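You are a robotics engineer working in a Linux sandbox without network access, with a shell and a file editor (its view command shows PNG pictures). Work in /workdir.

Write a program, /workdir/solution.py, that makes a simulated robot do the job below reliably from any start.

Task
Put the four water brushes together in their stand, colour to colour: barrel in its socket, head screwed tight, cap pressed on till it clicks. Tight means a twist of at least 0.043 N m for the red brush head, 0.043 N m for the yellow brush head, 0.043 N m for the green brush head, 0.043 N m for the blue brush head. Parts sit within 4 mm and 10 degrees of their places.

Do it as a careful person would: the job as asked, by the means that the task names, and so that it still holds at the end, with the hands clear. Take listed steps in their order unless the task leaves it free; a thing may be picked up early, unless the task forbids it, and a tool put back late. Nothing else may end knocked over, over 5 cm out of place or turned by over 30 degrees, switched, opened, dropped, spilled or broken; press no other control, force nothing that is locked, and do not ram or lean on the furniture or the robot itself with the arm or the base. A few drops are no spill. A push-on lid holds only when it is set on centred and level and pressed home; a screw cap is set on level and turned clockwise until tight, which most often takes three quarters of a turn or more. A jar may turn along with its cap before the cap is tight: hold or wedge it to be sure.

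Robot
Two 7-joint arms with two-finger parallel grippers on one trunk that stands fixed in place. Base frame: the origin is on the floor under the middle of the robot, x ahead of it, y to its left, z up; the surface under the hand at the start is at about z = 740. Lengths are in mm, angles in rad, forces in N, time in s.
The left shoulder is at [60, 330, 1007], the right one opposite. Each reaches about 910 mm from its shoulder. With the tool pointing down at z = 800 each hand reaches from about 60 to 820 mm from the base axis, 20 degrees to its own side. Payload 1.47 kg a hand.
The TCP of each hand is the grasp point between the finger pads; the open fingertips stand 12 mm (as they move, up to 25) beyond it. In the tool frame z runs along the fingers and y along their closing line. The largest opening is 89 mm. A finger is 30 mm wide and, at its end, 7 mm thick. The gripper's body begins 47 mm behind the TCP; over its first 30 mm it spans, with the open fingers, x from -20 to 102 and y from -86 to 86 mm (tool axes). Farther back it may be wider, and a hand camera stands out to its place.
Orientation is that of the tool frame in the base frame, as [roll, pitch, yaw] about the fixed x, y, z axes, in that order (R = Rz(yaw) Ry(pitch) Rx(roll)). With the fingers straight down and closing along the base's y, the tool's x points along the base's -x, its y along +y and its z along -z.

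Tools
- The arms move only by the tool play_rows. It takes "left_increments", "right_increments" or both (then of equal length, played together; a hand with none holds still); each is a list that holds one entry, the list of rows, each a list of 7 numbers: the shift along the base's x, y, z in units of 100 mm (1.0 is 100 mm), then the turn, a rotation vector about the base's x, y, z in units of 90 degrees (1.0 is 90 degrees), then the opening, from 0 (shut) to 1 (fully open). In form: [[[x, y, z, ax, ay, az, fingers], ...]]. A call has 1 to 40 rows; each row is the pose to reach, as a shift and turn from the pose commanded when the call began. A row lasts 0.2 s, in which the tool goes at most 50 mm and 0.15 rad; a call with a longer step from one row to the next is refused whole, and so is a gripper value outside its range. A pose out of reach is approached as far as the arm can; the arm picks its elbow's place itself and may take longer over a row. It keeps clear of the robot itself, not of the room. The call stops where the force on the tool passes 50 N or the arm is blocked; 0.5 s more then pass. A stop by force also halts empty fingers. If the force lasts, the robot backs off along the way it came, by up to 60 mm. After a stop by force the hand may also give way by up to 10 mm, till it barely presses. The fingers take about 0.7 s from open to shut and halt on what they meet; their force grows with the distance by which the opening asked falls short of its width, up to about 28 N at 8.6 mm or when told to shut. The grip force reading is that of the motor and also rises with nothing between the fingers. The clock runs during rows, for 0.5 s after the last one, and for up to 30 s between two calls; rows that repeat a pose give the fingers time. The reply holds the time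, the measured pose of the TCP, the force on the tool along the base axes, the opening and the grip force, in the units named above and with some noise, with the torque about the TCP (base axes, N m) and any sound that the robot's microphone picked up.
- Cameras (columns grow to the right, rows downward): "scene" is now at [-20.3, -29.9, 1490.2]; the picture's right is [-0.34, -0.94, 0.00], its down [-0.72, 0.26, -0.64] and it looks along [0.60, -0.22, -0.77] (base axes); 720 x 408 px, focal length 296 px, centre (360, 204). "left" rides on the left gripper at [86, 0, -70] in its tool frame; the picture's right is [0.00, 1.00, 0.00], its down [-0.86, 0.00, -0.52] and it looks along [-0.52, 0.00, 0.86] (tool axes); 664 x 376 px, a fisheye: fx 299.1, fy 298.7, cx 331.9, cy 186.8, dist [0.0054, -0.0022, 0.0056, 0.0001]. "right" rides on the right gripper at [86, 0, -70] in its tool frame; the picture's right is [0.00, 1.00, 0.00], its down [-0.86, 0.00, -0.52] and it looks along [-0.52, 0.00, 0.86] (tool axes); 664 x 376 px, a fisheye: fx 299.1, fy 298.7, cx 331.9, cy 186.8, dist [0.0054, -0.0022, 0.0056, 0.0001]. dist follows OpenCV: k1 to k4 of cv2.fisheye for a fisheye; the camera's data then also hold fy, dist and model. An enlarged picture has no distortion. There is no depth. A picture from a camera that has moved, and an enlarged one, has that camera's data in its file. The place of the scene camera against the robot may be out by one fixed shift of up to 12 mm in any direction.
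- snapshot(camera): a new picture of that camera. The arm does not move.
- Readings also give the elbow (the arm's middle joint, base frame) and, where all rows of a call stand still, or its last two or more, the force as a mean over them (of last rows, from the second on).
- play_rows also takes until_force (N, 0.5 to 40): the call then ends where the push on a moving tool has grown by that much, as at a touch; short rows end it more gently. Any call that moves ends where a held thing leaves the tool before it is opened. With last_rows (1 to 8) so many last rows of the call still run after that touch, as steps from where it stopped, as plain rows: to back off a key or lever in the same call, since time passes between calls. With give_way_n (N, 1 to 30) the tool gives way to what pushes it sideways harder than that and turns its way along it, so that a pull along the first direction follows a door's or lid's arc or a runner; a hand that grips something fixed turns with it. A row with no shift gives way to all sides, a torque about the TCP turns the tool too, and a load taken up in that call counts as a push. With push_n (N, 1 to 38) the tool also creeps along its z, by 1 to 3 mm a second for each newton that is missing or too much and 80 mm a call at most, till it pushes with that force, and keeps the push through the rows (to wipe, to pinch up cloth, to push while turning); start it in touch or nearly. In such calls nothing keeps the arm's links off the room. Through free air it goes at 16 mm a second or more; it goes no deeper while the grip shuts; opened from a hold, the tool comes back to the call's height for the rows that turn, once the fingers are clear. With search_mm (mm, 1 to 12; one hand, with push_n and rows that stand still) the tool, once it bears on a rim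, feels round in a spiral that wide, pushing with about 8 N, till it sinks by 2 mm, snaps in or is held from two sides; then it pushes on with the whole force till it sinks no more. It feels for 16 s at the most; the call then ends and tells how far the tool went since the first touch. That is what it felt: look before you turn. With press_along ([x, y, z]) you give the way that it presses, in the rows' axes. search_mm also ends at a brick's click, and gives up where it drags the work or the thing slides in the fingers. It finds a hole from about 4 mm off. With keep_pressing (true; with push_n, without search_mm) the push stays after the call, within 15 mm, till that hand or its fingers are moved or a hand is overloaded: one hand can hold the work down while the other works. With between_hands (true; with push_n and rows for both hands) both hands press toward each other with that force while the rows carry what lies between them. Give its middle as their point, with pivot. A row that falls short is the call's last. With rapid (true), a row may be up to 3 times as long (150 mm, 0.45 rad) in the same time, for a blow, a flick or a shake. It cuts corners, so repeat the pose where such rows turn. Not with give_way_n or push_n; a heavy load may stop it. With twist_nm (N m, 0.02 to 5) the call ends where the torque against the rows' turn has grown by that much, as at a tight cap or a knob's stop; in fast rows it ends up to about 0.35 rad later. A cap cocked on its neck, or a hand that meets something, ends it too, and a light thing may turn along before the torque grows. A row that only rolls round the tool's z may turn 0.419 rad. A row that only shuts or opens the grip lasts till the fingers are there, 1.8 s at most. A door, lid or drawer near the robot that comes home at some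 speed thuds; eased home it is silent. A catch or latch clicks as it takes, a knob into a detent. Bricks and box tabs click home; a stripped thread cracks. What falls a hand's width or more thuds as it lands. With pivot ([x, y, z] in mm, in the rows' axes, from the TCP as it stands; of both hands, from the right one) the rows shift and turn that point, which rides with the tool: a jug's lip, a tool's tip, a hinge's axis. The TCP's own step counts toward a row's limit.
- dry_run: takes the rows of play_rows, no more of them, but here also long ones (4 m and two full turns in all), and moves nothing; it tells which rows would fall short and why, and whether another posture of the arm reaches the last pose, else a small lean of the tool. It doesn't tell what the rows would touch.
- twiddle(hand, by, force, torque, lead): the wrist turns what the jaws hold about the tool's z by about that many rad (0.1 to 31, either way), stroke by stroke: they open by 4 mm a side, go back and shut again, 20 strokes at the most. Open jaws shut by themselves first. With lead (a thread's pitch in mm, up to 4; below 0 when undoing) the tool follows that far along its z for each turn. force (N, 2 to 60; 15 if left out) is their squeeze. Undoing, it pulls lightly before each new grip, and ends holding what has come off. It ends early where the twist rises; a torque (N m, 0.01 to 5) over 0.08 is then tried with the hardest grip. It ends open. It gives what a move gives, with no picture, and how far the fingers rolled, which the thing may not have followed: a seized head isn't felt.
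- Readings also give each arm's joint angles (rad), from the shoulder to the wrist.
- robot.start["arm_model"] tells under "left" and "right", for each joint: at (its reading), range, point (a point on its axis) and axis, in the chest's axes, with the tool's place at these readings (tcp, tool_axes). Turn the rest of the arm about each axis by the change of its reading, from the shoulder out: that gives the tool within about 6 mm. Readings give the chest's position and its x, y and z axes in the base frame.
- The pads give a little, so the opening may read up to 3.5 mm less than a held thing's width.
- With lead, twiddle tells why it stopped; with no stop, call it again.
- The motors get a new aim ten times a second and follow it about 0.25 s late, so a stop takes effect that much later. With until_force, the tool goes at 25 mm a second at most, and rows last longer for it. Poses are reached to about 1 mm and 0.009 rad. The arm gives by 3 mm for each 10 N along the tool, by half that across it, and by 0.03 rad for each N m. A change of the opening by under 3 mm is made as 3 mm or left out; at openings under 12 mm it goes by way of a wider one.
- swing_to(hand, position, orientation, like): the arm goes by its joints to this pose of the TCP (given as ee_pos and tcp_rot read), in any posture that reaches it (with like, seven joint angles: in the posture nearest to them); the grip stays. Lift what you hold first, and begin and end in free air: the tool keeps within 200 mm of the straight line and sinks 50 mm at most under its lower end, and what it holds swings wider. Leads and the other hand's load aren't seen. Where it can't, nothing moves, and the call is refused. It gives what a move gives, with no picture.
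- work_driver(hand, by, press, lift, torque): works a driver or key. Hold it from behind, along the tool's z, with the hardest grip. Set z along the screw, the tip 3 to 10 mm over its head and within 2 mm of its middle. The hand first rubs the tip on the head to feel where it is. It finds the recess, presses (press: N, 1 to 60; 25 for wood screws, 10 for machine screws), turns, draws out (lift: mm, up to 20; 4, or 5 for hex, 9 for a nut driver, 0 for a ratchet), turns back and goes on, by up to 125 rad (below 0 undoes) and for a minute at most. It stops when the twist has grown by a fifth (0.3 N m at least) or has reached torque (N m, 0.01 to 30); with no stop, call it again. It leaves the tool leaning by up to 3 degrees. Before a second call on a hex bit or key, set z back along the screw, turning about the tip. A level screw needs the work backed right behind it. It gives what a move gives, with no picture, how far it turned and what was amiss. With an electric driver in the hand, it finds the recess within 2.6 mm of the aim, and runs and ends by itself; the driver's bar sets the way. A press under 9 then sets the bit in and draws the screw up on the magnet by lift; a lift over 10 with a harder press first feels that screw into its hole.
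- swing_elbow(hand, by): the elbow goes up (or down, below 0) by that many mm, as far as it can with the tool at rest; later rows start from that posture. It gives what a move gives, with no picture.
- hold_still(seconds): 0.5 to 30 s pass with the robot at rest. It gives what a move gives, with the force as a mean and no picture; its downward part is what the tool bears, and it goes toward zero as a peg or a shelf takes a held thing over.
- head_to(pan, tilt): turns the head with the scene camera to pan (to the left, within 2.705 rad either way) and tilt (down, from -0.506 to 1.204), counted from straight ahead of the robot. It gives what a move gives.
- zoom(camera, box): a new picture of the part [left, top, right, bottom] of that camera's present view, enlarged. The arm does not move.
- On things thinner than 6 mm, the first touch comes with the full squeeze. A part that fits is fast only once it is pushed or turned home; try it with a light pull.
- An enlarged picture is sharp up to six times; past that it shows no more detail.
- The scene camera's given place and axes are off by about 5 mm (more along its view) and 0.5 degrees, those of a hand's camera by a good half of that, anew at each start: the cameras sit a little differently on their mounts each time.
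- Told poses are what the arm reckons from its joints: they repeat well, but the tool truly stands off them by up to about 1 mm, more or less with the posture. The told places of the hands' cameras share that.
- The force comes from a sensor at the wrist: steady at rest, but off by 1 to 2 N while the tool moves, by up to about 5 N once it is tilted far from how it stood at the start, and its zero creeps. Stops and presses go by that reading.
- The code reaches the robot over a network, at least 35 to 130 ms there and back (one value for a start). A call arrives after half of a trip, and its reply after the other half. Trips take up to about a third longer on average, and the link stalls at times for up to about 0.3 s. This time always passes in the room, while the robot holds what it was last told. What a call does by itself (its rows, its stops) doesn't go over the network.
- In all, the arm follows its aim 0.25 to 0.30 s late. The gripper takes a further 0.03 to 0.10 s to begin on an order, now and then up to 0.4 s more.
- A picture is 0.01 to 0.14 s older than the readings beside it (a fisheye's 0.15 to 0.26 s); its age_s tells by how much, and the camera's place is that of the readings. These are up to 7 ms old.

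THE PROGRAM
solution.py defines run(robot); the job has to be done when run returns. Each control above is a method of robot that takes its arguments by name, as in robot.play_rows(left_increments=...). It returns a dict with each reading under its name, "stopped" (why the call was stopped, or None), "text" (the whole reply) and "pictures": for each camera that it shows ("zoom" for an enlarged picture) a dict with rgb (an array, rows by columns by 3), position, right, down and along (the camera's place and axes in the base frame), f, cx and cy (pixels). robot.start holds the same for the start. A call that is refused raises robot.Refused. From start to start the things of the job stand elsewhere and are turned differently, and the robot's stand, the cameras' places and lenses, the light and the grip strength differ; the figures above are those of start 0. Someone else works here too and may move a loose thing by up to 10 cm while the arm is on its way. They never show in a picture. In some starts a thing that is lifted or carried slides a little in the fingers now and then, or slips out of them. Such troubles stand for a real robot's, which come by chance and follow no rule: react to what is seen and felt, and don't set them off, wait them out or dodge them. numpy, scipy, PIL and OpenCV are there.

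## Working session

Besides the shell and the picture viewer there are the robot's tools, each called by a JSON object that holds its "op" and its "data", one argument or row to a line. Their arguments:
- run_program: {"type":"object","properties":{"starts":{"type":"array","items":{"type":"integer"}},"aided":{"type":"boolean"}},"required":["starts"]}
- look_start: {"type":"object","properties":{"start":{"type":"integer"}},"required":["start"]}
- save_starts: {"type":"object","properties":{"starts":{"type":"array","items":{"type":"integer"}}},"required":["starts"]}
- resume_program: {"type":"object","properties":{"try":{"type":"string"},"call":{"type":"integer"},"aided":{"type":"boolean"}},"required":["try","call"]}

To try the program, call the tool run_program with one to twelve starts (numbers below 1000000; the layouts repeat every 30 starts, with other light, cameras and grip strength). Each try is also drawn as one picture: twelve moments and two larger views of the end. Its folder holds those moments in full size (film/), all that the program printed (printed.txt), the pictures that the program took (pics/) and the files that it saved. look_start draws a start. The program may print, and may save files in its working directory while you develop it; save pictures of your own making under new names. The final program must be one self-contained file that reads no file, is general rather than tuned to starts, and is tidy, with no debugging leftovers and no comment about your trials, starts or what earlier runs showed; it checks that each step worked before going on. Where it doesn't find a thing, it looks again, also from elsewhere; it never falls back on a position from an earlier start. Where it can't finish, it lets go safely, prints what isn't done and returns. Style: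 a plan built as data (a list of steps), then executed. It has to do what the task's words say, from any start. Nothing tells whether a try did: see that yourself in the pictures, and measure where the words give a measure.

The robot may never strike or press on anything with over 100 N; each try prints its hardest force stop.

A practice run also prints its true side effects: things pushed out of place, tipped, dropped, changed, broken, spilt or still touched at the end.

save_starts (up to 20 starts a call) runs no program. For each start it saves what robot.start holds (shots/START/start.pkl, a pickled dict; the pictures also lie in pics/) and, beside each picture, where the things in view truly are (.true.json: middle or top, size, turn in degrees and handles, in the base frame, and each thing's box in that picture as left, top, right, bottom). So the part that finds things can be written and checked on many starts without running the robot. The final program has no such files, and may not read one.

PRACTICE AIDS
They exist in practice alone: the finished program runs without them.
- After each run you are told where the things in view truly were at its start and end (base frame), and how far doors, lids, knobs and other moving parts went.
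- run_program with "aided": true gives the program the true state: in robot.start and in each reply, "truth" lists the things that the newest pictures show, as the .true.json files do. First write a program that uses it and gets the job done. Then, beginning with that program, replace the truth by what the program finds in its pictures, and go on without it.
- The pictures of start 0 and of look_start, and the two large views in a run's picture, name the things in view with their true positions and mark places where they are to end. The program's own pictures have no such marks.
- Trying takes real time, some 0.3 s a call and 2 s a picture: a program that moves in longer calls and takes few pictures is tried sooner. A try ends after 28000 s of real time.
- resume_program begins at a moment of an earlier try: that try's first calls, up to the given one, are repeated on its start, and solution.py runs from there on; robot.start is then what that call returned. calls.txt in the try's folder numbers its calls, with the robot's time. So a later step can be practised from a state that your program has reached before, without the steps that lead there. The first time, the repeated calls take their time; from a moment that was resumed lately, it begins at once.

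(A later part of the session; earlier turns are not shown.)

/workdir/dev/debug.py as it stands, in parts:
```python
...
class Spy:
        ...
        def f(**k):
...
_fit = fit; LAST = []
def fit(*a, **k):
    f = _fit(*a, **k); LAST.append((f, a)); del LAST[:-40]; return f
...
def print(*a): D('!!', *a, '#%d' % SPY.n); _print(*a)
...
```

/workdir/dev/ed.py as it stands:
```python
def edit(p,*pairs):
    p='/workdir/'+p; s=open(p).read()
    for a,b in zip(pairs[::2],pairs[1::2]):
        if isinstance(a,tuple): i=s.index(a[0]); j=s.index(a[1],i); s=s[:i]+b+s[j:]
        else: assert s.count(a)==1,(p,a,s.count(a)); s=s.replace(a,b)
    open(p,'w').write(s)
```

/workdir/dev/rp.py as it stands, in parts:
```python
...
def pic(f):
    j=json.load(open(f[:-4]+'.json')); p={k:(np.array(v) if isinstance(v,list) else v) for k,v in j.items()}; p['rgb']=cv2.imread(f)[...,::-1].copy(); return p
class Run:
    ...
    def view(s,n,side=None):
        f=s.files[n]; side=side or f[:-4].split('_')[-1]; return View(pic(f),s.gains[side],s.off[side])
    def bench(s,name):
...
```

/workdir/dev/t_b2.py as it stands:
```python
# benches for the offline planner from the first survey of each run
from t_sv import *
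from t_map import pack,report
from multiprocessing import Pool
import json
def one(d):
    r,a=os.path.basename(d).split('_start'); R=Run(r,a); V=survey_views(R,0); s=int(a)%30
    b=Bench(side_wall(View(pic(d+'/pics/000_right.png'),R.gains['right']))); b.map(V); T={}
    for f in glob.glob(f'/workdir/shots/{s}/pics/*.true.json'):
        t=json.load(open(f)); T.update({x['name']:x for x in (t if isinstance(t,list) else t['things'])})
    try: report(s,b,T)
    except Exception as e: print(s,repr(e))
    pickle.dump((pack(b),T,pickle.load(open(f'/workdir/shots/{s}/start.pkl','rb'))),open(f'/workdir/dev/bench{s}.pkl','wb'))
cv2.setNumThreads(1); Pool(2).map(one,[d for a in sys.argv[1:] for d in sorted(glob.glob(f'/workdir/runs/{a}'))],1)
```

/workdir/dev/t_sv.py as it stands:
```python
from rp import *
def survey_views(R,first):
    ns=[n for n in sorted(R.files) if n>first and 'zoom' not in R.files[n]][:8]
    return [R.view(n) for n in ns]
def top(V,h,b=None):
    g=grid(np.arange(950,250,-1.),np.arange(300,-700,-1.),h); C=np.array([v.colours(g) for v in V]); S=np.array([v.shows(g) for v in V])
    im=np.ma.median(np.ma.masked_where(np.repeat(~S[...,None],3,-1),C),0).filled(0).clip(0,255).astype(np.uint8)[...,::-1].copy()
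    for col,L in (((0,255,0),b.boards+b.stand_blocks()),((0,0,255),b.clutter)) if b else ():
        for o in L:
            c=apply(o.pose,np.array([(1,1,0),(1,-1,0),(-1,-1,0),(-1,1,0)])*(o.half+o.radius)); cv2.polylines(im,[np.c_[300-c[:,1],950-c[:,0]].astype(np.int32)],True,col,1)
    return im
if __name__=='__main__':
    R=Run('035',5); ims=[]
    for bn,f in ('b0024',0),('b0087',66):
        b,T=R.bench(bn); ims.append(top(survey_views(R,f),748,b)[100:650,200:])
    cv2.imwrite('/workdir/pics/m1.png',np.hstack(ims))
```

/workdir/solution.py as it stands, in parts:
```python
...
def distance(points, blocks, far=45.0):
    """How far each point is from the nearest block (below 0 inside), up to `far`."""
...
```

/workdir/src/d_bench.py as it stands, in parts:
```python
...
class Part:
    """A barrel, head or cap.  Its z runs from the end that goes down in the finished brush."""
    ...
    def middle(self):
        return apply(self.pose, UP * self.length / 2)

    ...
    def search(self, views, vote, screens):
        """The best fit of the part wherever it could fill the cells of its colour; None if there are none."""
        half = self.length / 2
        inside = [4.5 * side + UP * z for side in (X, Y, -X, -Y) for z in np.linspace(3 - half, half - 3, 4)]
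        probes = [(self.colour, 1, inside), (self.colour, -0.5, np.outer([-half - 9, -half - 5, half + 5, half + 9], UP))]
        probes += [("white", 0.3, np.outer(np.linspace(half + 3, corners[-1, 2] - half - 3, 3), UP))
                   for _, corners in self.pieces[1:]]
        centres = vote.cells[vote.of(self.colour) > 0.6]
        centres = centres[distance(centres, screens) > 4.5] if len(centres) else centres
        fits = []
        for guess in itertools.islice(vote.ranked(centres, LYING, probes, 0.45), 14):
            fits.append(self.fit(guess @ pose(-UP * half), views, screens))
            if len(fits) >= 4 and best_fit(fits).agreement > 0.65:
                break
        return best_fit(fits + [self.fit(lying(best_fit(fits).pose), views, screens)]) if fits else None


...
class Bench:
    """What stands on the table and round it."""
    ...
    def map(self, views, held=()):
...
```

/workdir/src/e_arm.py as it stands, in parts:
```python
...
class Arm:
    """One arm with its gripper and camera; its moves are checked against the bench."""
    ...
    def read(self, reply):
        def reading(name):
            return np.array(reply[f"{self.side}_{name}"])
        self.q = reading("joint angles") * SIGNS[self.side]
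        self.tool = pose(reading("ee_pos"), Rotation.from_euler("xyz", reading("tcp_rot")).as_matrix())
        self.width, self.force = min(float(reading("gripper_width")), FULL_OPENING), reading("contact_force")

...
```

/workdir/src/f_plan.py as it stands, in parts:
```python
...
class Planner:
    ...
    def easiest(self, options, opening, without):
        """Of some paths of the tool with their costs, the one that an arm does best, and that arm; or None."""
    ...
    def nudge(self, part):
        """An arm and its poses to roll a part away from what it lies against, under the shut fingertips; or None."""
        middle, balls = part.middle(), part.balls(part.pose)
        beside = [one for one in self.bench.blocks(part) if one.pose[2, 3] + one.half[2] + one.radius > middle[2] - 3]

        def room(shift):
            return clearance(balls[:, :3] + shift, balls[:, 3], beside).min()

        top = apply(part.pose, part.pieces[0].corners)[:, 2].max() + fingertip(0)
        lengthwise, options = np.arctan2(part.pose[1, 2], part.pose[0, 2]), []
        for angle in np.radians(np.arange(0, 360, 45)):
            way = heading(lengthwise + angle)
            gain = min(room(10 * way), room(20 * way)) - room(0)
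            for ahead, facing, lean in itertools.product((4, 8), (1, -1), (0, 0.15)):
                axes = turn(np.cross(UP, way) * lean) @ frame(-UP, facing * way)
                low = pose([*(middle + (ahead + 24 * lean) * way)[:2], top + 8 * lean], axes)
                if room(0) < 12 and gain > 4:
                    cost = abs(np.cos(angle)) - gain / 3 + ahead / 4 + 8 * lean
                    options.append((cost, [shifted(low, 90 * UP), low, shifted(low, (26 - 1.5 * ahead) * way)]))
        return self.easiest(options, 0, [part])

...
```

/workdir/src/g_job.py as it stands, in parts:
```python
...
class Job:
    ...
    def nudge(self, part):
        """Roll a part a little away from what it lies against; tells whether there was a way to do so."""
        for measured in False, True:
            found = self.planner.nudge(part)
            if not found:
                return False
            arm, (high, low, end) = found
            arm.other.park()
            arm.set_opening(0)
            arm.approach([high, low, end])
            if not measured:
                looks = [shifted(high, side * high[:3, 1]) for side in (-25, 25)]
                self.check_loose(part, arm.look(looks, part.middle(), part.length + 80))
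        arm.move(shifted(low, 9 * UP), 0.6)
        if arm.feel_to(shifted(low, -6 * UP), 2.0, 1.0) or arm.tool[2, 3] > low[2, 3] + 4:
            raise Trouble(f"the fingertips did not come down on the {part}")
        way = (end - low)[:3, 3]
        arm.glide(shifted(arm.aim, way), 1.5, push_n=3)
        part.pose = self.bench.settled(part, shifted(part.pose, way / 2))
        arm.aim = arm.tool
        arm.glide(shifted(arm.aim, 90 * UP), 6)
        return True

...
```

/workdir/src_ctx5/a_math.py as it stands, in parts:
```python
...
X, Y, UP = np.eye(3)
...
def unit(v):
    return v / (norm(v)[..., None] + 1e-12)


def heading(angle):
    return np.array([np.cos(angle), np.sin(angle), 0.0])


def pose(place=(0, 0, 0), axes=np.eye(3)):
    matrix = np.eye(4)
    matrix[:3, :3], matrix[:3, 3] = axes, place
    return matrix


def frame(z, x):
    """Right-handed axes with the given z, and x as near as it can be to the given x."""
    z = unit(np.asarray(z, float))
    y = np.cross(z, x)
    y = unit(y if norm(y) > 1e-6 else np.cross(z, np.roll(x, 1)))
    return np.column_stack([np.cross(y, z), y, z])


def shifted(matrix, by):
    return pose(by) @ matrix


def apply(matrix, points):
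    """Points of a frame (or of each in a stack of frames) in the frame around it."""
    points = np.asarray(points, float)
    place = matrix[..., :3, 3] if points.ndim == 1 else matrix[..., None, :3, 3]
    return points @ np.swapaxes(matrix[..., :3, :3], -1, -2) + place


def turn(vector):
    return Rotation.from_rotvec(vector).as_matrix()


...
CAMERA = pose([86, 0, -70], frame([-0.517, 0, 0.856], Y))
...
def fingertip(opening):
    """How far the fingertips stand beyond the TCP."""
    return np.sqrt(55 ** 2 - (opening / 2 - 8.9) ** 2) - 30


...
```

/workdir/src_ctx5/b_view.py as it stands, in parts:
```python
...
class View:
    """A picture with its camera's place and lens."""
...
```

```bash
cd /workdir/dev; python3 - <<'E'
from ed import edit
edit('dev/rp.py',"return View(pic(f),s.gains[side],s.off[side])","""p=pic(f)
        if 'zoom' in f: return View(p,s.gains[side],s.off[side])
        a=Arm.__new__(Arm); a.width,a.load,a.gains,a.offset=88.8,None,s.gains[side],s.off[side]; a.tool=pose(p['position'],frame(p['along'],p['right']))@inv(CAMERA)
        return a.view(p,True)""","side=side or f[:-4].split('_')[-1]; p=pic","side=side or f[:-4].split('_')[-1]; p=pic") if 0 else None
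s=open('rp.py').read().replace("return View(pic(f),s.gains[side],s.off[side])","""p=pic(f)
        if 'zoom' in f: return View(p,s.gains[side],s.off[side])
        a=Arm.__new__(Arm); a.width,a.load,a.gains,a.offset=88.8,None,s.gains[side],s.off[side]; a.tool=pose(p['position'],frame(p['along'],p['right']))@inv(CAMERA)
        return a.view(p,True)"""); open('rp.py','w').write(s)
E
OMP_NUM_THREADS=1 python3 t_b2.py '035_*'; OMP_NUM_THREADS=1 python3 t_plan.py 8 10 11 15
```

```text
10 wall -540.0 stand [ 0.1  -1.18] 0.5 boards 12 cards 2 clutter 4
11 wall -490.0 stand [-0.92 -0.8 ] -0.2 boards 12 cards 2 clutter 2 | yellow cap [-2.6  -0.66  3.37] 0
12 wall -590.0 stand [ 0.16 -0.65] 0.2 boards 12 cards 2 clutter 2
13 wall -540.0 stand [-0.3   0.65] 0.1 boards 12 cards 2 clutter 2
14 wall -540.0 stand [0.97 0.31] -0.3 boards 12 cards 2 clutter 2
15 wall -542.0 stand [-0.29 -0.51] -0.0 boards 12 cards 2 clutter 3
16 wall -638.0 stand [-0.74 -0.67] 0.5 boards 12 cards 2 clutter 3
2 wall -590.0 stand [0.88 0.35] -0.6 boards 12 cards 2 clutter 2
6 wall -590.0 stand [0.25 0.72] 0.5 boards 12 cards 2 clutter 2
5 wall -540.0 stand [1.47 1.46] 0.5 boards 12 cards 2 clutter 2
7 wall -540.0 stand [-1.92  0.57] 0.3 boards 12 cards 2 clutter 2 | red head [-2.65 -1.52  2.96] -8
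8 wall -588.0 stand [ 0.46 -0.32] -0.0 boards 12 cards 2 clutter 4 | blue cap [-114.03  136.12   23.89] 0
10 t27 g b: st r(0,0,0,0)m4.5c0.4 | g b r(35,0,0,0)m4.5c4.8 | red head: nudge True (None) | red head: nudge True (r(38,0,14,0)m2c6.0) | red head r(38,0,14,0)m4.5c4.5 | y head: st r(25,0,0,0)m4.5c0.2 | y cap: st r(0,0,0,0)m4.5c0.4 | bl cap: st r(25,1,0,0)m4.5c0.5
8 t27 red b: st r(0,0,0,0)m4.5c0.4 | y b: st r(25,1,0,0)m4.5c0.4 | g b: st r(25,1,0,0)m4.5c0.4 | bl b: st r(25,1,0,0)m4.5c0.4 | red head: nudge False (r(25,0,14,25)m2c7.2) | red head: st r(25,0,14,25)m2c7.2 | g head: st r(0,0,0,0)m4.5c0.5 | bl head: st r(25,1,0,0)m4.5c0.4 | red cap: st r(25,1,0,0)m4.5c0.4 | y cap: st l(25,1,0,0)m4.5c0.7
11 t24 red b: st r(0,0,0,0)m4.5c0.4 | y b: st r(25,1,0,0)m4.5c0.9 | red head: st r(25,1,0,0)m4.5c1.2 | y head l(38,0,14,0)m2c4.5 | bl head: nudge False (l(45,0,-14,0)m2c5.9) | bl head l(45,0,-14,0)m2c5.9 | y cap: st r(25,1,0,0)m4.5c0.4 | g cap: st r(25,1,0,0)m4.5c1.0 | bl cap: st l(0,1,0,0)m4.5c0.8
15 t24 y b: st r(25,1,0,0)m4.5c0.6 | red head: nudge False (r(45,0,-14,-45)m0.7c13.9) | red head: st r(45,0,-14,-45)m0.7c13.9 | bl head: st r(25,1,0,0)m4.5c0.4 | red cap: st r(25,1,0,0)m4.5c1.5 | y cap: nudge False (r(35,0,0,0)m0.7c5.3) | y cap r(35,0,0,0)m0.7c5.3 | g cap r(35,0,-14,0)m4.5c4.7 | bl cap: st r(25,1,0,0)m4.5c0.6
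```

```bash
cd /workdir/dev; python3 - <<'E'
from ed import edit
edit('src/f_plan.py',
('        top = apply(part.pose, part.pieces[0]','        return self.easiest(options, 0'),'''        rise = apply(part.pose, part.pieces[0].corners)[:, 2].max() - middle[2] + fingertip(0)
        lengthwise, options = np.arctan2(part.pose[1, 2], part.pose[0, 2]), []
        for angle in np.radians(np.arange(0, 360, 45)):
            way = heading(lengthwise + angle)
            gain = min(room(10 * way), room(20 * way)) - room(0)
            if room(0) > 14 or gain < 4:
                continue
            for ahead, facing, lean in itertools.product((0, 4, 8), (1, -1), (0, 0.25, 0.45)):
                tilt = turn(np.cross(UP, way) * lean)
                low = pose(middle + tilt @ (rise * UP + ahead * way), tilt @ frame(-UP, facing * way))
                end = shifted(low, (26 - 2 * ahead) * unit(way + tilt @ way))
                options.append((abs(np.cos(angle)) - gain / 3 + ahead / 5 + 3 * lean, [shifted(low, 90 * UP), low, end]))
''')
edit('src/g_job.py','shifted(part.pose, way / 2)','shifted(part.pose, way * [0.5, 0.5, 0])')
E
OMP_NUM_THREADS=1 python3 t_plan.py 8 10 11 15
cat > t_fp.py <<'E'
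from t_sv import *
R=Run('035',8); V=survey_views(R,0); b=Bench(-588); _fit=Part.fit
def f(s,*a,**k):
    r=_fit(s,*a,**k)
    if str(s)=='blue cap': print(apply(r.pose,UP*22),r.pose[:3,2],round(r.agreement,2),round(r.seen,2))
    return r
Part.fit=f; b.map(V); print(b.parts['blue','barrel'].middle())
E
python3 t_fp.py
```

```text
10 t21 g b: st r(0,0,0,0)m4.5c0.4 | g b r(35,0,0,0)m4.5c4.8 | red head: nudge True (None) | red head: nudge False (r(38,0,14,0)m2c6.0) | red head r(38,0,14,0)m2c6.0 | y head: st r(25,0,0,0)m4.5c0.2 | y cap: st r(0,0,0,0)m4.5c0.4 | bl cap: st r(25,1,0,0)m4.5c0.5
8 t23 red b: st r(0,0,0,0)m4.5c0.4 | y b: st r(25,1,0,0)m4.5c0.4 | g b: st r(25,1,0,0)m4.5c0.4 | bl b: st r(25,1,0,0)m4.5c0.4 | red head: nudge False (r(25,0,14,25)m2c7.2) | red head: st r(25,0,14,25)m2c7.2 | g head: st r(0,0,0,0)m4.5c0.5 | bl head: st r(25,1,0,0)m4.5c0.4 | red cap: st r(25,1,0,0)m4.5c0.4 | y cap: st l(25,1,0,0)m4.5c0.7
11 t20 red b: st r(0,0,0,0)m4.5c0.4 | y b: st r(25,1,0,0)m4.5c0.9 | red head: st r(25,1,0,0)m4.5c1.2 | y head l(38,0,14,0)m2c4.5 | bl head: nudge False (l(45,0,-14,0)m2c5.9) | bl head l(45,0,-14,0)m2c5.9 | y cap: st r(25,1,0,0)m4.5c0.4 | g cap: st r(25,1,0,0)m4.5c1.0 | bl cap: st l(0,1,0,0)m4.5c0.8
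15 t22 y b: st r(25,1,0,0)m4.5c0.6 | red head: nudge True (r(45,0,-14,-45)m0.7c13.9) | red head l(38,0,-14,0)m4.5c7.9 | bl head: st r(25,1,0,0)m4.5c0.4 | red cap: st r(25,1,0,0)m4.5c1.5 | y cap: nudge False (r(35,0,0,0)m0.7c5.3) | y cap r(35,0,0,0)m0.7c5.3 | g cap r(35,0,-14,0)m4.5c4.7 | bl cap: st r(25,1,0,0)m4.5c0.6
[ 618.97 -359.88  771.89] [-1.  0. -0.] 0.77 0.28
[ 618.97 -359.88  771.89] [-1.  0. -0.] 0.77 0.28
[ 730.7  -494.12  751.17] [-0.99 -0.05 -0.15] 0.62 0.41
[ 730.7  -494.12  751.17] [-0.99 -0.05 -0.15] 0.62 0.41
[ 618.72 -359.87  771.82] [-1.    0.   -0.01] 0.77 0.28
[ 644.13 -360.96  763.98]
```

```bash
cd /workdir/dev; python3 - <<'E'
from ed import edit
edit('src/d_bench.py','''            fits.append(self.fit(guess @ pose(-UP * half), views, screens))
''','''            found = self.fit(guess @ pose(-UP * half), views, screens)
            fits += [found] if distance(apply(found.pose, UP * half), screens) > 2.5 else []
''')
E
python3 t_fp.py | tail -3; cd ..; cat src/*.py dev/debug.py > solution.py
```

```text
[ 730.62 -493.36  752.33] [1.   0.04 0.06] 0.68 0.41
[ 730.67 -493.96  751.54] [-0.99 -0.05 -0.15] 0.62 0.41
[ 644.13 -360.96  763.98]
```

{"op": "run_program", "data": {
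  "starts": [10,8,17,18,19,20,21,22,23,24,25,26],
  "aided": true
}}

```text
start 10: the program ran to its end; ended at 1332 s after 666 calls; force stops 0; side effects: none; picture: runs/036_start10/film.png
truly, at the start (base frame, mm): brush stand middle [466.0, 0.0, 760.0], turned 4.0 degrees; red brush barrel middle [469.0, -397.0, 764.0], turned -101.0 degrees; yellow brush barrel middle [489.0, -295.0, 764.0], turned -101.0 degrees; green brush barrel middle [459.0, -448.0, 764.0], turned -101.0 degrees; blue brush barrel middle [479.0, -346.0, 764.0], turned -101.0 degrees; red brush head middle [767.0, -214.0, 746.0], turned -160.0 degrees; red brush cap middle [596.0, 66.0, 748.0], turned 122.0 degrees; yellow brush head middle [427.0, -125.0, 748.0], turned 125.0 degrees; yellow brush cap middle [655.0, -232.0, 756.0], turned 69.0 degrees; green brush head middle [524.0, -174.0, 748.0], turned -36.0 degrees; green brush cap middle [584.0, -395.0, 748.0], turned -146.0 degrees; blue brush head middle [670.0, -167.0, 755.0], turned 68.0 degrees; blue brush cap middle [604.0, -139.0, 747.0], turned -80.0 degrees; barrel board middle [473.0, -371.0, 748.0], turned -101.0 degrees; peg board middle [684.0, -179.0, 749.0], turned -91.0 degrees; stamp frame middle [555.0, 273.0, 774.0], turned -90.0 degrees
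truly, at the end (base frame, mm): brush stand middle [466.0, 0.0, 760.0], turned 4.0 degrees; red brush barrel middle [381.0, -1.0, 799.0], turned 2.0 degrees; yellow brush barrel middle [437.0, 3.0, 799.0], turned 2.0 degrees; green brush barrel middle [493.0, 8.0, 799.0], turned 1.0 degrees; blue brush barrel middle [549.0, 12.0, 799.0], turned 3.0 degrees; red brush head middle [381.0, -1.0, 868.0], turned 180.0 degrees; red brush cap middle [381.0, -1.0, 881.0], turned 32.0 degrees; yellow brush head middle [437.0, 3.0, 868.0], turned -63.0 degrees; yellow brush cap middle [437.0, 3.0, 881.0], turned -85.0 degrees; green brush head middle [493.0, 8.0, 868.0], turned -58.0 degrees; green brush cap middle [493.0, 8.0, 881.0], turned 122.0 degrees; blue brush head middle [549.0, 12.0, 868.0], turned -44.0 degrees; blue brush cap middle [549.0, 12.0, 882.0], turned -47.0 degrees; barrel board middle [473.0, -371.0, 748.0], turned -101.0 degrees; stamp frame middle [555.0, 273.0, 774.0], turned -90.0 degrees
All four brushes are assembled.

start 8: the program ran to its end; ended at 1969 s after 1045 calls; force stops 0; side effects: none; picture: runs/036_start8/film.png
truly, at the start (base frame, mm): brush stand middle [571.0, -172.0, 760.0], turned 0.0 degrees; red brush barrel middle [647.0, -414.0, 764.0], turned -90.0 degrees; yellow brush barrel middle [647.0, -310.0, 764.0], turned -90.0 degrees; green brush barrel middle [647.0, -466.0, 764.0], turned -90.0 degrees; blue brush barrel middle [647.0, -362.0, 764.0], turned -90.0 degrees; red brush head middle [840.0, -417.0, 748.0], turned 170.0 degrees; red brush cap middle [732.0, -419.0, 752.0], turned 179.0 degrees; yellow brush head middle [552.0, -257.0, 746.0], turned -140.0 degrees; yellow brush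 cap middle [560.0, -104.0, 748.0], turned 63.0 degrees; green brush head middle [638.0, -91.0, 748.0], turned -110.0 degrees; green brush cap middle [549.0, -336.0, 747.0], turned -158.0 degrees; blue brush head middle [628.0, -1.0, 746.0], turned 65.0 degrees; blue brush cap middle [733.0, -496.0, 748.0], turned -88.0 degrees; stamp frame middle [655.0, 223.0, 774.0], turned -90.0 degrees; thumb nut middle [780.0, 202.0, 756.0], turned 90.0 degrees
truly, at the end (base frame, mm): brush stand middle [571.0, -172.0, 760.0], turned 0.0 degrees; red brush barrel middle [487.0, -166.0, 799.0], turned -1.0 degrees; yellow brush barrel middle [543.0, -166.0, 799.0], turned 179.0 degrees; green brush barrel middle [599.0, -166.0, 799.0], turned -3.0 degrees; blue brush barrel middle [655.0, -165.0, 799.0], turned -2.0 degrees; red brush head middle [487.0, -166.0, 868.0], turned 21.0 degrees; red brush cap middle [487.0, -166.0, 881.0], turned 102.0 degrees; yellow brush head middle [543.0, -166.0, 868.0], turned 110.0 degrees; yellow brush cap middle [543.0, -166.0, 881.0], turned 45.0 degrees; green brush head middle [599.0, -166.0, 868.0], turned 113.0 degrees; green brush cap middle [599.0, -166.0, 881.0], turned 43.0 degrees; blue brush head middle [655.0, -165.0, 868.0], turned -121.0 degrees; blue brush cap middle [655.0, -165.0, 881.0], turned -109.0 degrees
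stand the green barrel: the green barrel slipped out of the fingers
stand the blue barrel: the blue barrel would not go on
set on the red head: the red head slipped out of the fingers
set on the green head: the green head slipped out of the fingers
set on the green cap: the fingers missed the green cap
All four brushes are assembled.

start 17: the program ran to its end; ended at 2470 s after 1568 calls; force stops 0; side effects: none; picture: runs/036_start17/film.png
truly, at the start (base frame, mm): brush stand middle [495.0, 23.0, 760.0], turned -78.0 degrees; red brush barrel middle [472.0, -331.0, 764.0], turned -89.0 degrees; yellow brush barrel middle [470.0, -227.0, 764.0], turned -89.0 degrees; green brush barrel middle [473.0, -383.0, 764.0], turned -89.0 degrees; blue brush barrel middle [471.0, -279.0, 764.0], turned -89.0 degrees; red brush head middle [606.0, 45.0, 748.0], turned 22.0 degrees; red brush cap middle [710.0, -453.0, 747.0], turned -12.0 degrees; yellow brush head middle [632.0, -328.0, 752.0], turned 133.0 degrees; yellow brush cap middle [592.0, -198.0, 748.0], turned -67.0 degrees; green brush head middle [757.0, -94.0, 746.0], turned 72.0 degrees; green brush cap middle [609.0, -168.0, 748.0], turned 54.0 degrees; blue brush head middle [393.0, -86.0, 748.0], turned 51.0 degrees; blue brush cap middle [753.0, 17.0, 747.0], turned 13.0 degrees; barrel board middle [470.0, -305.0, 748.0], turned -89.0 degrees; stamp frame middle [555.0, 273.0, 774.0], turned -90.0 degrees
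truly, at the end (base frame, mm): brush stand middle [494.0, 23.0, 760.0], turned -78.0 degrees; red brush barrel middle [483.0, 106.0, 799.0], turned -81.0 degrees; yellow brush barrel middle [494.0, 51.0, 799.0], turned -79.0 degrees; green brush barrel middle [506.0, -3.0, 799.0], turned -80.0 degrees; blue brush barrel middle [338.0, -40.0, 747.0], turned 90.0 degrees; red brush head middle [483.0, 106.0, 868.0], turned 35.0 degrees; red brush cap middle [483.0, 106.0, 881.0], turned -164.0 degrees; yellow brush head middle [494.0, 51.0, 868.0], turned 167.0 degrees; yellow brush cap middle [494.0, 51.0, 881.0], turned -164.0 degrees; green brush head middle [506.0, -3.0, 868.0], turned -8.0 degrees; green brush cap middle [506.0, -3.0, 881.0], turned -47.0 degrees; blue brush head middle [393.0, -86.0, 748.0], turned 51.0 degrees; blue brush cap middle [753.0, 17.0, 747.0], turned 13.0 degrees; barrel board middle [470.0, -305.0, 748.0], turned -89.0 degrees; stamp frame middle [555.0, 273.0, 774.0], turned -90.0 degrees
stand the blue barrel: the blue barrel would not go on
stand the blue barrel: the blue barrel would not go on
stand the blue barrel: the blue barrel would not go on
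stand the blue barrel: the stand is not where it was
stand the blue barrel: the blue barrel would not go on
stand the blue barrel: the blue barrel would not go on
stand the blue barrel: the blue barrel would not go on
stand the blue barrel: the stand is not where it was
stand the blue barrel: the blue barrel would not go on
Not done: stand the blue barrel; set on the blue head; screw the blue head tight; set on the blue cap; press the blue cap home

start 18: the program ran to its end; ended at 1783 s after 978 calls; force stops 0; side effects: none; picture: runs/036_start18/film.png
truly, at the start (base frame, mm): brush stand middle [491.0, -156.0, 760.0], turned -110.0 degrees; red brush barrel middle [482.0, -473.0, 764.0], turned -95.0 degrees; yellow brush barrel middle [491.0, -369.0, 764.0], turned -95.0 degrees; green brush barrel middle [477.0, -525.0, 764.0], turned -95.0 degrees; blue brush barrel middle [486.0, -421.0, 764.0], turned -95.0 degrees; red brush head middle [743.0, -525.0, 748.0], turned -2.0 degrees; red brush cap middle [635.0, -323.0, 753.0], turned -109.0 degrees; yellow brush head middle [606.0, -130.0, 748.0], turned 126.0 degrees; yellow brush cap middle [762.0, -311.0, 747.0], turned 142.0 degrees; green brush head middle [646.0, -414.0, 752.0], turned -115.0 degrees; green brush cap middle [622.0, -220.0, 747.0], turned -93.0 degrees; blue brush head middle [586.0, -478.0, 746.0], turned 142.0 degrees; blue brush cap middle [518.0, -608.0, 748.0], turned -103.0 degrees; barrel board middle [483.0, -447.0, 748.0], turned -95.0 degrees; stamp frame middle [555.0, 173.0, 774.0], turned -90.0 degrees
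truly, at the end (base frame, mm): brush stand middle [491.0, -156.0, 760.0], turned -110.0 degrees; red brush barrel middle [526.0, -79.0, 799.0], turned -113.0 degrees; yellow brush barrel middle [506.0, -132.0, 799.0], turned -113.0 degrees; green brush barrel middle [488.0, -184.0, 799.0], turned -112.0 degrees; blue brush barrel middle [468.0, -237.0, 799.0], turned 68.0 degrees; red brush head middle [526.0, -79.0, 868.0], turned -29.0 degrees; red brush cap middle [526.0, -79.0, 881.0], turned -133.0 degrees; yellow brush head middle [506.0, -132.0, 868.0], turned 168.0 degrees; yellow brush cap middle [506.0, -132.0, 881.0], turned 68.0 degrees; green brush head middle [488.0, -184.0, 868.0], turned -49.0 degrees; green brush cap middle [488.0, -184.0, 881.0], turned 144.0 degrees; blue brush head middle [468.0, -237.0, 868.0], turned -91.0 degrees; blue brush cap middle [468.0, -237.0, 881.0], turned -65.0 degrees; red letter peg middle [507.0, 453.0, 762.0], turned -90.0 degrees; barrel board middle [483.0, -447.0, 748.0], turned -95.0 degrees; letter rack middle [540.0, 453.0, 749.0], turned -90.0 degrees
stand the green barrel: the green barrel would not go on
stand the green barrel: the green barrel would not go on
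set on the blue cap: there is no room to take the blue cap
All four brushes are assembled.

start 19: the program ran to its end; ended at 1469 s after 709 calls; force stops 0; side effects: none; picture: runs/036_start19/film.png
truly, at the start (base frame, mm): brush stand middle [518.0, 53.0, 760.0], turned -73.0 degrees; red brush barrel middle [524.0, -343.0, 764.0], turned -84.0 degrees; yellow brush barrel middle [514.0, -240.0, 764.0], turned -84.0 degrees; green brush barrel middle [529.0, -395.0, 764.0], turned -84.0 degrees; blue brush barrel middle [519.0, -291.0, 764.0], turned -84.0 degrees; red brush head middle [774.0, -127.0, 748.0], turned -44.0 degrees; red brush cap middle [697.0, -115.0, 756.0], turned 140.0 degrees; yellow brush head middle [648.0, -14.0, 755.0], turned -105.0 degrees; yellow brush cap middle [774.0, 81.0, 748.0], turned -137.0 degrees; green brush head middle [568.0, -113.0, 746.0], turned -140.0 degrees; green brush cap middle [631.0, -142.0, 747.0], turned -16.0 degrees; blue brush head middle [684.0, 77.0, 755.0], turned -117.0 degrees; blue brush cap middle [716.0, -207.0, 756.0], turned -168.0 degrees; barrel board middle [520.0, -317.0, 748.0], turned -84.0 degrees; stamp frame middle [605.0, 323.0, 774.0], turned -90.0 degrees; peg board middle [675.0, -90.0, 749.0], turned -83.0 degrees
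truly, at the end (base frame, mm): brush stand middle [518.0, 53.0, 760.0], turned -73.0 degrees; red brush barrel middle [499.0, 135.0, 799.0], turned -74.0 degrees; yellow brush barrel middle [515.0, 81.0, 799.0], turned -75.0 degrees; green brush barrel middle [532.0, 28.0, 799.0], turned -75.0 degrees; blue brush barrel middle [548.0, -26.0, 799.0], turned -76.0 degrees; red brush head middle [499.0, 135.0, 868.0], turned -177.0 degrees; red brush cap middle [499.0, 135.0, 881.0], turned -164.0 degrees; yellow brush head middle [515.0, 81.0, 868.0], turned -179.0 degrees; yellow brush cap middle [515.0, 81.0, 881.0], turned -70.0 degrees; green brush head middle [532.0, 28.0, 868.0], turned -172.0 degrees; green brush cap middle [532.0, 28.0, 881.0], turned 162.0 degrees; blue brush head middle [548.0, -26.0, 868.0], turned -86.0 degrees; blue brush cap middle [548.0, -26.0, 881.0], turned -178.0 degrees; barrel board middle [520.0, -317.0, 748.0], turned -84.0 degrees
stand the yellow barrel: the fingers missed the yellow barrel
All four brushes are assembled.

start 20: the program ran to its end; ended at 1273 s after 670 calls; force stops 0; side effects: none; picture: runs/036_start20/film.png
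truly, at the start (base frame, mm): brush stand middle [563.0, 12.0, 760.0], turned -107.0 degrees; red brush barrel middle [476.0, -357.0, 764.0], turned -87.0 degrees; yellow brush barrel middle [471.0, -253.0, 764.0], turned -87.0 degrees; green brush barrel middle [478.0, -408.0, 764.0], turned -87.0 degrees; blue brush barrel middle [473.0, -305.0, 764.0], turned -87.0 degrees; red brush head middle [732.0, 41.0, 748.0], turned -16.0 degrees; red brush cap middle [701.0, -418.0, 748.0], turned -98.0 degrees; yellow brush head middle [732.0, -214.0, 750.0], turned -48.0 degrees; yellow brush cap middle [637.0, -345.0, 753.0], turned 136.0 degrees; green brush head middle [396.0, -109.0, 748.0], turned -85.0 degrees; green brush cap middle [386.0, -361.0, 747.0], turned -69.0 degrees; blue brush head middle [728.0, -325.0, 752.0], turned 62.0 degrees; blue brush cap middle [738.0, -271.0, 752.0], turned 48.0 degrees; barrel board middle [473.0, -331.0, 748.0], turned -87.0 degrees; stamp frame middle [555.0, 273.0, 774.0], turned -90.0 degrees; peg board middle [685.0, -197.0, 749.0], turned -90.0 degrees
truly, at the end (base frame, mm): brush stand middle [563.0, 12.0, 760.0], turned -107.0 degrees; red brush barrel middle [593.0, 91.0, 799.0], turned -110.0 degrees; yellow brush barrel middle [577.0, 37.0, 799.0], turned -107.0 degrees; green brush barrel middle [561.0, -17.0, 799.0], turned -110.0 degrees; blue brush barrel middle [544.0, -70.0, 799.0], turned -109.0 degrees; red brush head middle [593.0, 91.0, 868.0], turned 85.0 degrees; red brush cap middle [593.0, 91.0, 881.0], turned 75.0 degrees; yellow brush head middle [577.0, 37.0, 868.0], turned 101.0 degrees; yellow brush cap middle [577.0, 37.0, 881.0], turned 166.0 degrees; green brush head middle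 [561.0, -17.0, 868.0], turned 160.0 degrees; green brush cap middle [561.0, -17.0, 881.0], turned -176.0 degrees; blue brush head middle [544.0, -70.0, 868.0], turned 167.0 degrees; blue brush cap middle [544.0, -70.0, 881.0], turned -58.0 degrees; barrel board middle [473.0, -331.0, 748.0], turned -87.0 degrees; stamp frame middle [555.0, 273.0, 774.0], turned -90.0 degrees
All four brushes are assembled.

start 21: the program ran to its end; ended at 2608 s after 1449 calls; force stops 0; side effects: none; picture: runs/036_start21/film.png
truly, at the start (base frame, mm): brush stand middle [622.0, 42.0, 760.0], turned -94.0 degrees; red brush barrel middle [597.0, -313.0, 764.0], turned -90.0 degrees; yellow brush barrel middle [597.0, -209.0, 764.0], turned -90.0 degrees; green brush barrel middle [597.0, -365.0, 764.0], turned -90.0 degrees; blue brush barrel middle [597.0, -261.0, 764.0], turned -90.0 degrees; red brush cap middle [682.0, 157.0, 747.0], turned -29.0 degrees; yellow brush head middle [504.0, 32.0, 746.0], turned -121.0 degrees; yellow brush cap middle [697.0, -385.0, 747.0], turned -11.0 degrees; green brush head middle [638.0, -129.0, 748.0], turned 31.0 degrees; green brush cap middle [498.0, -254.0, 747.0], turned -55.0 degrees; blue brush head middle [448.0, -6.0, 746.0], turned 161.0 degrees; blue brush cap middle [801.0, -358.0, 748.0], turned 160.0 degrees; barrel board middle [595.0, -287.0, 748.0], turned -90.0 degrees; stamp frame middle [605.0, 323.0, 774.0], turned -90.0 degrees; thumb nut middle [730.0, 303.0, 756.0], turned 90.0 degrees; peg board middle [732.0, -77.0, 749.0], turned -89.0 degrees
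truly, at the end (base frame, mm): brush stand middle [622.0, 42.0, 760.0], turned -94.0 degrees; red brush barrel middle [634.0, 125.0, 799.0], turned -97.0 degrees; yellow brush barrel middle [630.0, 69.0, 799.0], turned -96.0 degrees; green brush barrel middle [627.0, 14.0, 799.0], turned -94.0 degrees; blue brush barrel middle [623.0, -42.0, 799.0], turned -96.0 degrees; red brush head middle [634.0, 125.0, 868.0], turned 44.0 degrees; red brush cap middle [634.0, 125.0, 882.0], turned 168.0 degrees; yellow brush head middle [630.0, 69.0, 868.0], turned -23.0 degrees; yellow brush cap middle [630.0, 69.0, 881.0], turned 146.0 degrees; green brush head middle [627.0, 14.0, 868.0], turned -128.0 degrees; green brush cap middle [627.0, 14.0, 881.0], turned 119.0 degrees; blue brush head middle [623.0, -42.0, 868.0], turned -97.0 degrees; blue brush cap middle [623.0, -42.0, 881.0], turned -126.0 degrees
stand the yellow barrel: the yellow barrel would not go on
stand the yellow barrel: the yellow barrel would not go on
stand the blue barrel: the blue barrel is not to be seen in its place
stand the blue barrel: the blue barrel would not go on
set on the red head: the red head slipped out of the fingers
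set on the red cap: the red cap slipped out of the fingers
All four brushes are assembled.

start 22: the program ran to its end; ended at 1463 s after 711 calls; force stops 0; side effects: none; picture: runs/036_start22/film.png
truly, at the start (base frame, mm): brush stand middle [484.0, -118.0, 760.0], turned 122.0 degrees; red brush barrel middle [530.0, -421.0, 764.0], turned -93.0 degrees; yellow brush barrel middle [535.0, -317.0, 764.0], turned -93.0 degrees; green brush barrel middle [527.0, -473.0, 764.0], turned -93.0 degrees; blue brush barrel middle [532.0, -369.0, 764.0], turned -93.0 degrees; red brush head middle [770.0, -166.0, 746.0], turned 11.0 degrees; red brush cap middle [655.0, -318.0, 756.0], turned 102.0 degrees; yellow brush head middle [736.0, -330.0, 746.0], turned -6.0 degrees; yellow brush cap middle [678.0, 46.0, 747.0], turned 158.0 degrees; green brush head middle [667.0, -264.0, 755.0], turned 161.0 degrees; green brush cap middle [678.0, -418.0, 748.0], turned 100.0 degrees; blue brush head middle [768.0, 43.0, 746.0], turned -1.0 degrees; blue brush cap middle [643.0, -496.0, 748.0], turned -74.0 degrees; stamp frame middle [555.0, 223.0, 774.0], turned -90.0 degrees; barrel board middle [529.0, -395.0, 748.0], turned -93.0 degrees; thumb nut middle [680.0, 202.0, 756.0], turned 90.0 degrees
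truly, at the end (base frame, mm): brush stand middle [484.0, -118.0, 760.0], turned 122.0 degrees; red brush barrel middle [524.0, -193.0, 799.0], turned -61.0 degrees; yellow brush barrel middle [494.0, -145.0, 799.0], turned -60.0 degrees; green brush barrel middle [464.0, -98.0, 799.0], turned 121.0 degrees; blue brush barrel middle [434.0, -51.0, 799.0], turned 120.0 degrees; red brush head middle [524.0, -193.0, 868.0], turned -68.0 degrees; red brush cap middle [524.0, -193.0, 881.0], turned -59.0 degrees; yellow brush head middle [494.0, -145.0, 868.0], turned -76.0 degrees; yellow brush cap middle [494.0, -145.0, 881.0], turned -87.0 degrees; green brush head middle [464.0, -98.0, 868.0], turned -2.0 degrees; green brush cap middle [464.0, -98.0, 881.0], turned -56.0 degrees; blue brush head middle [434.0, -51.0, 868.0], turned 147.0 degrees; blue brush cap middle [434.0, -51.0, 881.0], turned 149.0 degrees; barrel board middle [529.0, -395.0, 748.0], turned -93.0 degrees; red letter peg middle [507.0, 503.0, 762.0], turned -90.0 degrees; stamp frame middle [555.0, 223.0, 774.0], turned -90.0 degrees
All four brushes are assembled.

start 23: the program ran to its end; ended at 1703 s after 897 calls; force stops 0; side effects: none; picture: runs/036_start23/film.png
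truly, at the start (base frame, mm): brush stand middle [610.0, -141.0, 760.0], turned 92.0 degrees; red brush barrel middle [530.0, -493.0, 764.0], turned -73.0 degrees; yellow brush barrel middle [499.0, -394.0, 764.0], turned -73.0 degrees; green brush barrel middle [546.0, -543.0, 764.0], turned -73.0 degrees; blue brush barrel middle [515.0, -443.0, 764.0], turned -73.0 degrees; red brush head middle [697.0, -35.0, 748.0], turned -21.0 degrees; red brush cap middle [654.0, -458.0, 748.0], turned -121.0 degrees; yellow brush head middle [446.0, -191.0, 748.0], turned 17.0 degrees; yellow brush cap middle [782.0, -65.0, 748.0], turned 163.0 degrees; green brush head middle [456.0, -233.0, 748.0], turned -166.0 degrees; green brush cap middle [739.0, -567.0, 748.0], turned 122.0 degrees; blue brush head middle [515.0, -142.0, 748.0], turned 164.0 degrees; blue brush cap middle [796.0, -168.0, 748.0], turned -148.0 degrees; stamp frame middle [605.0, 173.0, 774.0], turned -90.0 degrees; barrel board middle [521.0, -469.0, 748.0], turned -73.0 degrees; thumb nut middle [730.0, 152.0, 756.0], turned 90.0 degrees
truly, at the end (base frame, mm): brush stand middle [610.0, -141.0, 760.0], turned 92.0 degrees; red brush barrel middle [607.0, -225.0, 799.0], turned -90.0 degrees; yellow brush barrel middle [605.0, -169.0, 799.0], turned -91.0 degrees; green brush barrel middle [603.0, -113.0, 799.0], turned -88.0 degrees; blue brush barrel middle [601.0, -57.0, 799.0], turned -91.0 degrees; red brush head middle [607.0, -225.0, 868.0], turned -103.0 degrees; red brush cap middle [607.0, -225.0, 881.0], turned 31.0 degrees; yellow brush head middle [605.0, -169.0, 868.0], turned 175.0 degrees; yellow brush cap middle [605.0, -169.0, 881.0], turned 168.0 degrees; green brush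 head middle [603.0, -113.0, 868.0], turned 83.0 degrees; green brush cap middle [603.0, -113.0, 881.0], turned -172.0 degrees; blue brush head middle [601.0, -57.0, 868.0], turned 119.0 degrees; blue brush cap middle [601.0, -57.0, 881.0], turned 23.0 degrees; red letter peg middle [557.0, 453.0, 762.0], turned -90.0 degrees; barrel board middle [521.0, -469.0, 748.0], turned -73.0 degrees
stand the blue barrel: the blue barrel would not go on
set on the red head: the fingers missed the red head
set on the red head: the red barrel is not to be seen in its place
All four brushes are assembled.

start 24: the program ran to its end; ended at 1366 s after 693 calls; force stops 0; side effects: none; picture: runs/036_start24/film.png
truly, at the start (base frame, mm): brush stand middle [490.0, 10.0, 760.0], turned -81.0 degrees; red brush barrel middle [554.0, -392.0, 764.0], turned -79.0 degrees; yellow brush barrel middle [535.0, -289.0, 764.0], turned -79.0 degrees; green brush barrel middle [564.0, -443.0, 764.0], turned -79.0 degrees; blue brush barrel middle [545.0, -341.0, 764.0], turned -79.0 degrees; red brush head middle [587.0, -113.0, 748.0], turned -125.0 degrees; red brush cap middle [743.0, -106.0, 747.0], turned -11.0 degrees; yellow brush head middle [729.0, -171.0, 752.0], turned -3.0 degrees; yellow brush cap middle [724.0, 53.0, 747.0], turned -97.0 degrees; green brush head middle [606.0, 67.0, 748.0], turned 163.0 degrees; green brush cap middle [656.0, -46.0, 756.0], turned -22.0 degrees; blue brush head middle [664.0, -430.0, 746.0], turned -169.0 degrees; blue brush cap middle [743.0, -333.0, 747.0], turned -106.0 degrees; stamp frame middle [555.0, 273.0, 774.0], turned -90.0 degrees; barrel board middle [548.0, -366.0, 748.0], turned -79.0 degrees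; thumb nut middle [680.0, 252.0, 756.0], turned 90.0 degrees
truly, at the end (base frame, mm): brush stand middle [490.0, 10.0, 760.0], turned -81.0 degrees; red brush barrel middle [483.0, 94.0, 799.0], turned -84.0 degrees; yellow brush barrel middle [492.0, 39.0, 799.0], turned -84.0 degrees; green brush barrel middle [500.0, -17.0, 799.0], turned -83.0 degrees; blue brush barrel middle [509.0, -72.0, 799.0], turned -84.0 degrees; red brush head middle [483.0, 94.0, 868.0], turned 179.0 degrees; red brush cap middle [483.0, 94.0, 881.0], turned 99.0 degrees; yellow brush head middle [492.0, 39.0, 868.0], turned -170.0 degrees; yellow brush cap middle [492.0, 39.0, 881.0], turned 177.0 degrees; green brush head middle [500.0, -17.0, 868.0], turned -154.0 degrees; green brush cap middle [500.0, -17.0, 881.0], turned -123.0 degrees; blue brush head middle [509.0, -72.0, 868.0], turned -119.0 degrees; blue brush cap middle [508.0, -72.0, 882.0], turned -152.0 degrees; stamp frame middle [555.0, 273.0, 774.0], turned -90.0 degrees; barrel board middle [548.0, -366.0, 748.0], turned -79.0 degrees
All four brushes are assembled.

start 25: the program ran to its end; ended at 1476 s after 788 calls; force stops 0; side effects: none; picture: runs/036_start25/film.png
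truly, at the start (base frame, mm): brush stand middle [538.0, -16.0, 760.0], turned 60.0 degrees; red brush barrel middle [518.0, -322.0, 764.0], turned -77.0 degrees; yellow brush barrel middle [495.0, -221.0, 764.0], turned -77.0 degrees; green brush barrel middle [529.0, -373.0, 764.0], turned -77.0 degrees; blue brush barrel middle [506.0, -271.0, 764.0], turned -77.0 degrees; red brush head middle [784.0, 134.0, 748.0], turned -160.0 degrees; red brush cap middle [783.0, 97.0, 747.0], turned -162.0 degrees; yellow brush head middle [723.0, 82.0, 746.0], turned -83.0 degrees; yellow brush cap middle [668.0, -86.0, 753.0], turned -136.0 degrees; green brush head middle [768.0, -238.0, 751.0], turned -11.0 degrees; green brush cap middle [689.0, -141.0, 756.0], turned 73.0 degrees; blue brush head middle [687.0, -193.0, 755.0], turned -44.0 degrees; blue brush cap middle [706.0, -287.0, 756.0], turned -5.0 degrees; barrel board middle [511.0, -297.0, 748.0], turned -77.0 degrees; stamp frame middle [605.0, 323.0, 774.0], turned -90.0 degrees; thumb nut middle [730.0, 303.0, 756.0], turned 90.0 degrees
truly, at the end (base frame, mm): brush stand middle [538.0, -16.0, 760.0], turned 60.0 degrees; red brush barrel middle [490.0, -85.0, 799.0], turned -121.0 degrees; yellow brush barrel middle [518.0, -37.0, 799.0], turned -123.0 degrees; green brush barrel middle [547.0, 11.0, 799.0], turned -122.0 degrees; blue brush barrel middle [575.0, 60.0, 799.0], turned -120.0 degrees; red brush head middle [784.0, 134.0, 748.0], turned -160.0 degrees; red brush cap middle [783.0, 97.0, 747.0], turned -162.0 degrees; yellow brush head middle [518.0, -37.0, 868.0], turned -172.0 degrees; yellow brush cap middle [518.0, -37.0, 881.0], turned 148.0 degrees; green brush head middle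 [547.0, 11.0, 868.0], turned 115.0 degrees; green brush cap middle [547.0, 11.0, 881.0], turned 162.0 degrees; blue brush head middle [575.0, 60.0, 868.0], turned 142.0 degrees; blue brush cap middle [575.0, 60.0, 881.0], turned 86.0 degrees; barrel board middle [511.0, -297.0, 748.0], turned -77.0 degrees
set on the red head: there is no room to take the red head
set on the red head: there is no room to take the red head
set on the red head: there is no room to take the red head
screw the blue head tight: the blue head is not to be seen in its place
set on the red head: there is no room to take the red head
set on the red head: there is no room to take the red head
set on the red head: there is no room to take the red head
set on the red head: there is no room to take the red head
set on the red head: there is no room to take the red head
set on the red head: there is no room to take the red head
Not done: set on the red head; screw the red head tight; set on the red cap; press the red cap home

start 26: the program ran to its end; ended at 1519 s after 788 calls; force stops 0; side effects: none; picture: runs/036_start26/film.png
truly, at the start (base frame, mm): brush stand middle [450.0, -19.0, 760.0], turned 167.0 degrees; red brush barrel middle [419.0, -248.0, 764.0], turned -113.0 degrees; yellow brush barrel middle [460.0, -153.0, 764.0], turned -113.0 degrees; green brush barrel middle [398.0, -296.0, 764.0], turned -113.0 degrees; blue brush barrel middle [439.0, -201.0, 764.0], turned -113.0 degrees; red brush head middle [591.0, -109.0, 748.0], turned 74.0 degrees; red brush cap middle [758.0, -115.0, 748.0], turned -81.0 degrees; yellow brush head middle [666.0, -354.0, 755.0], turned -131.0 degrees; yellow brush cap middle [734.0, -342.0, 748.0], turned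 -169.0 degrees; green brush head middle [679.0, -285.0, 755.0], turned 122.0 degrees; green brush cap middle [632.0, -487.0, 748.0], turned -102.0 degrees; blue brush head middle [634.0, -22.0, 750.0], turned 168.0 degrees; blue brush cap middle [741.0, -274.0, 748.0], turned 8.0 degrees; stamp frame middle [555.0, 273.0, 774.0], turned -90.0 degrees; barrel board middle [428.0, -224.0, 748.0], turned -113.0 degrees; thumb nut middle [680.0, 252.0, 756.0], turned 90.0 degrees
truly, at the end (base frame, mm): brush stand middle [450.0, -19.0, 760.0], turned 167.0 degrees; red brush barrel middle [531.0, -43.0, 799.0], turned -14.0 degrees; yellow brush barrel middle [476.0, -31.0, 799.0], turned -14.0 degrees; green brush barrel middle [422.0, -19.0, 799.0], turned -15.0 degrees; blue brush barrel middle [367.0, -6.0, 799.0], turned 164.0 degrees; red brush head middle [531.0, -43.0, 868.0], turned 51.0 degrees; red brush cap middle [531.0, -43.0, 881.0], turned 77.0 degrees; yellow brush head middle [476.0, -31.0, 868.0], turned 33.0 degrees; yellow brush cap middle [476.0, -31.0, 881.0], turned 109.0 degrees; green brush head middle [422.0, -19.0, 868.0], turned -80.0 degrees; green brush cap middle [422.0, -19.0, 881.0], turned -40.0 degrees; blue brush head middle [367.0, -6.0, 868.0], turned 175.0 degrees; blue brush cap middle [367.0, -6.0, 881.0], turned -162.0 degrees; barrel board middle [428.0, -224.0, 748.0], turned -113.0 degrees; stamp frame middle [555.0, 273.0, 774.0], turned -90.0 degrees
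stand the blue barrel: the fingers missed the blue barrel
All four brushes are assembled.
```

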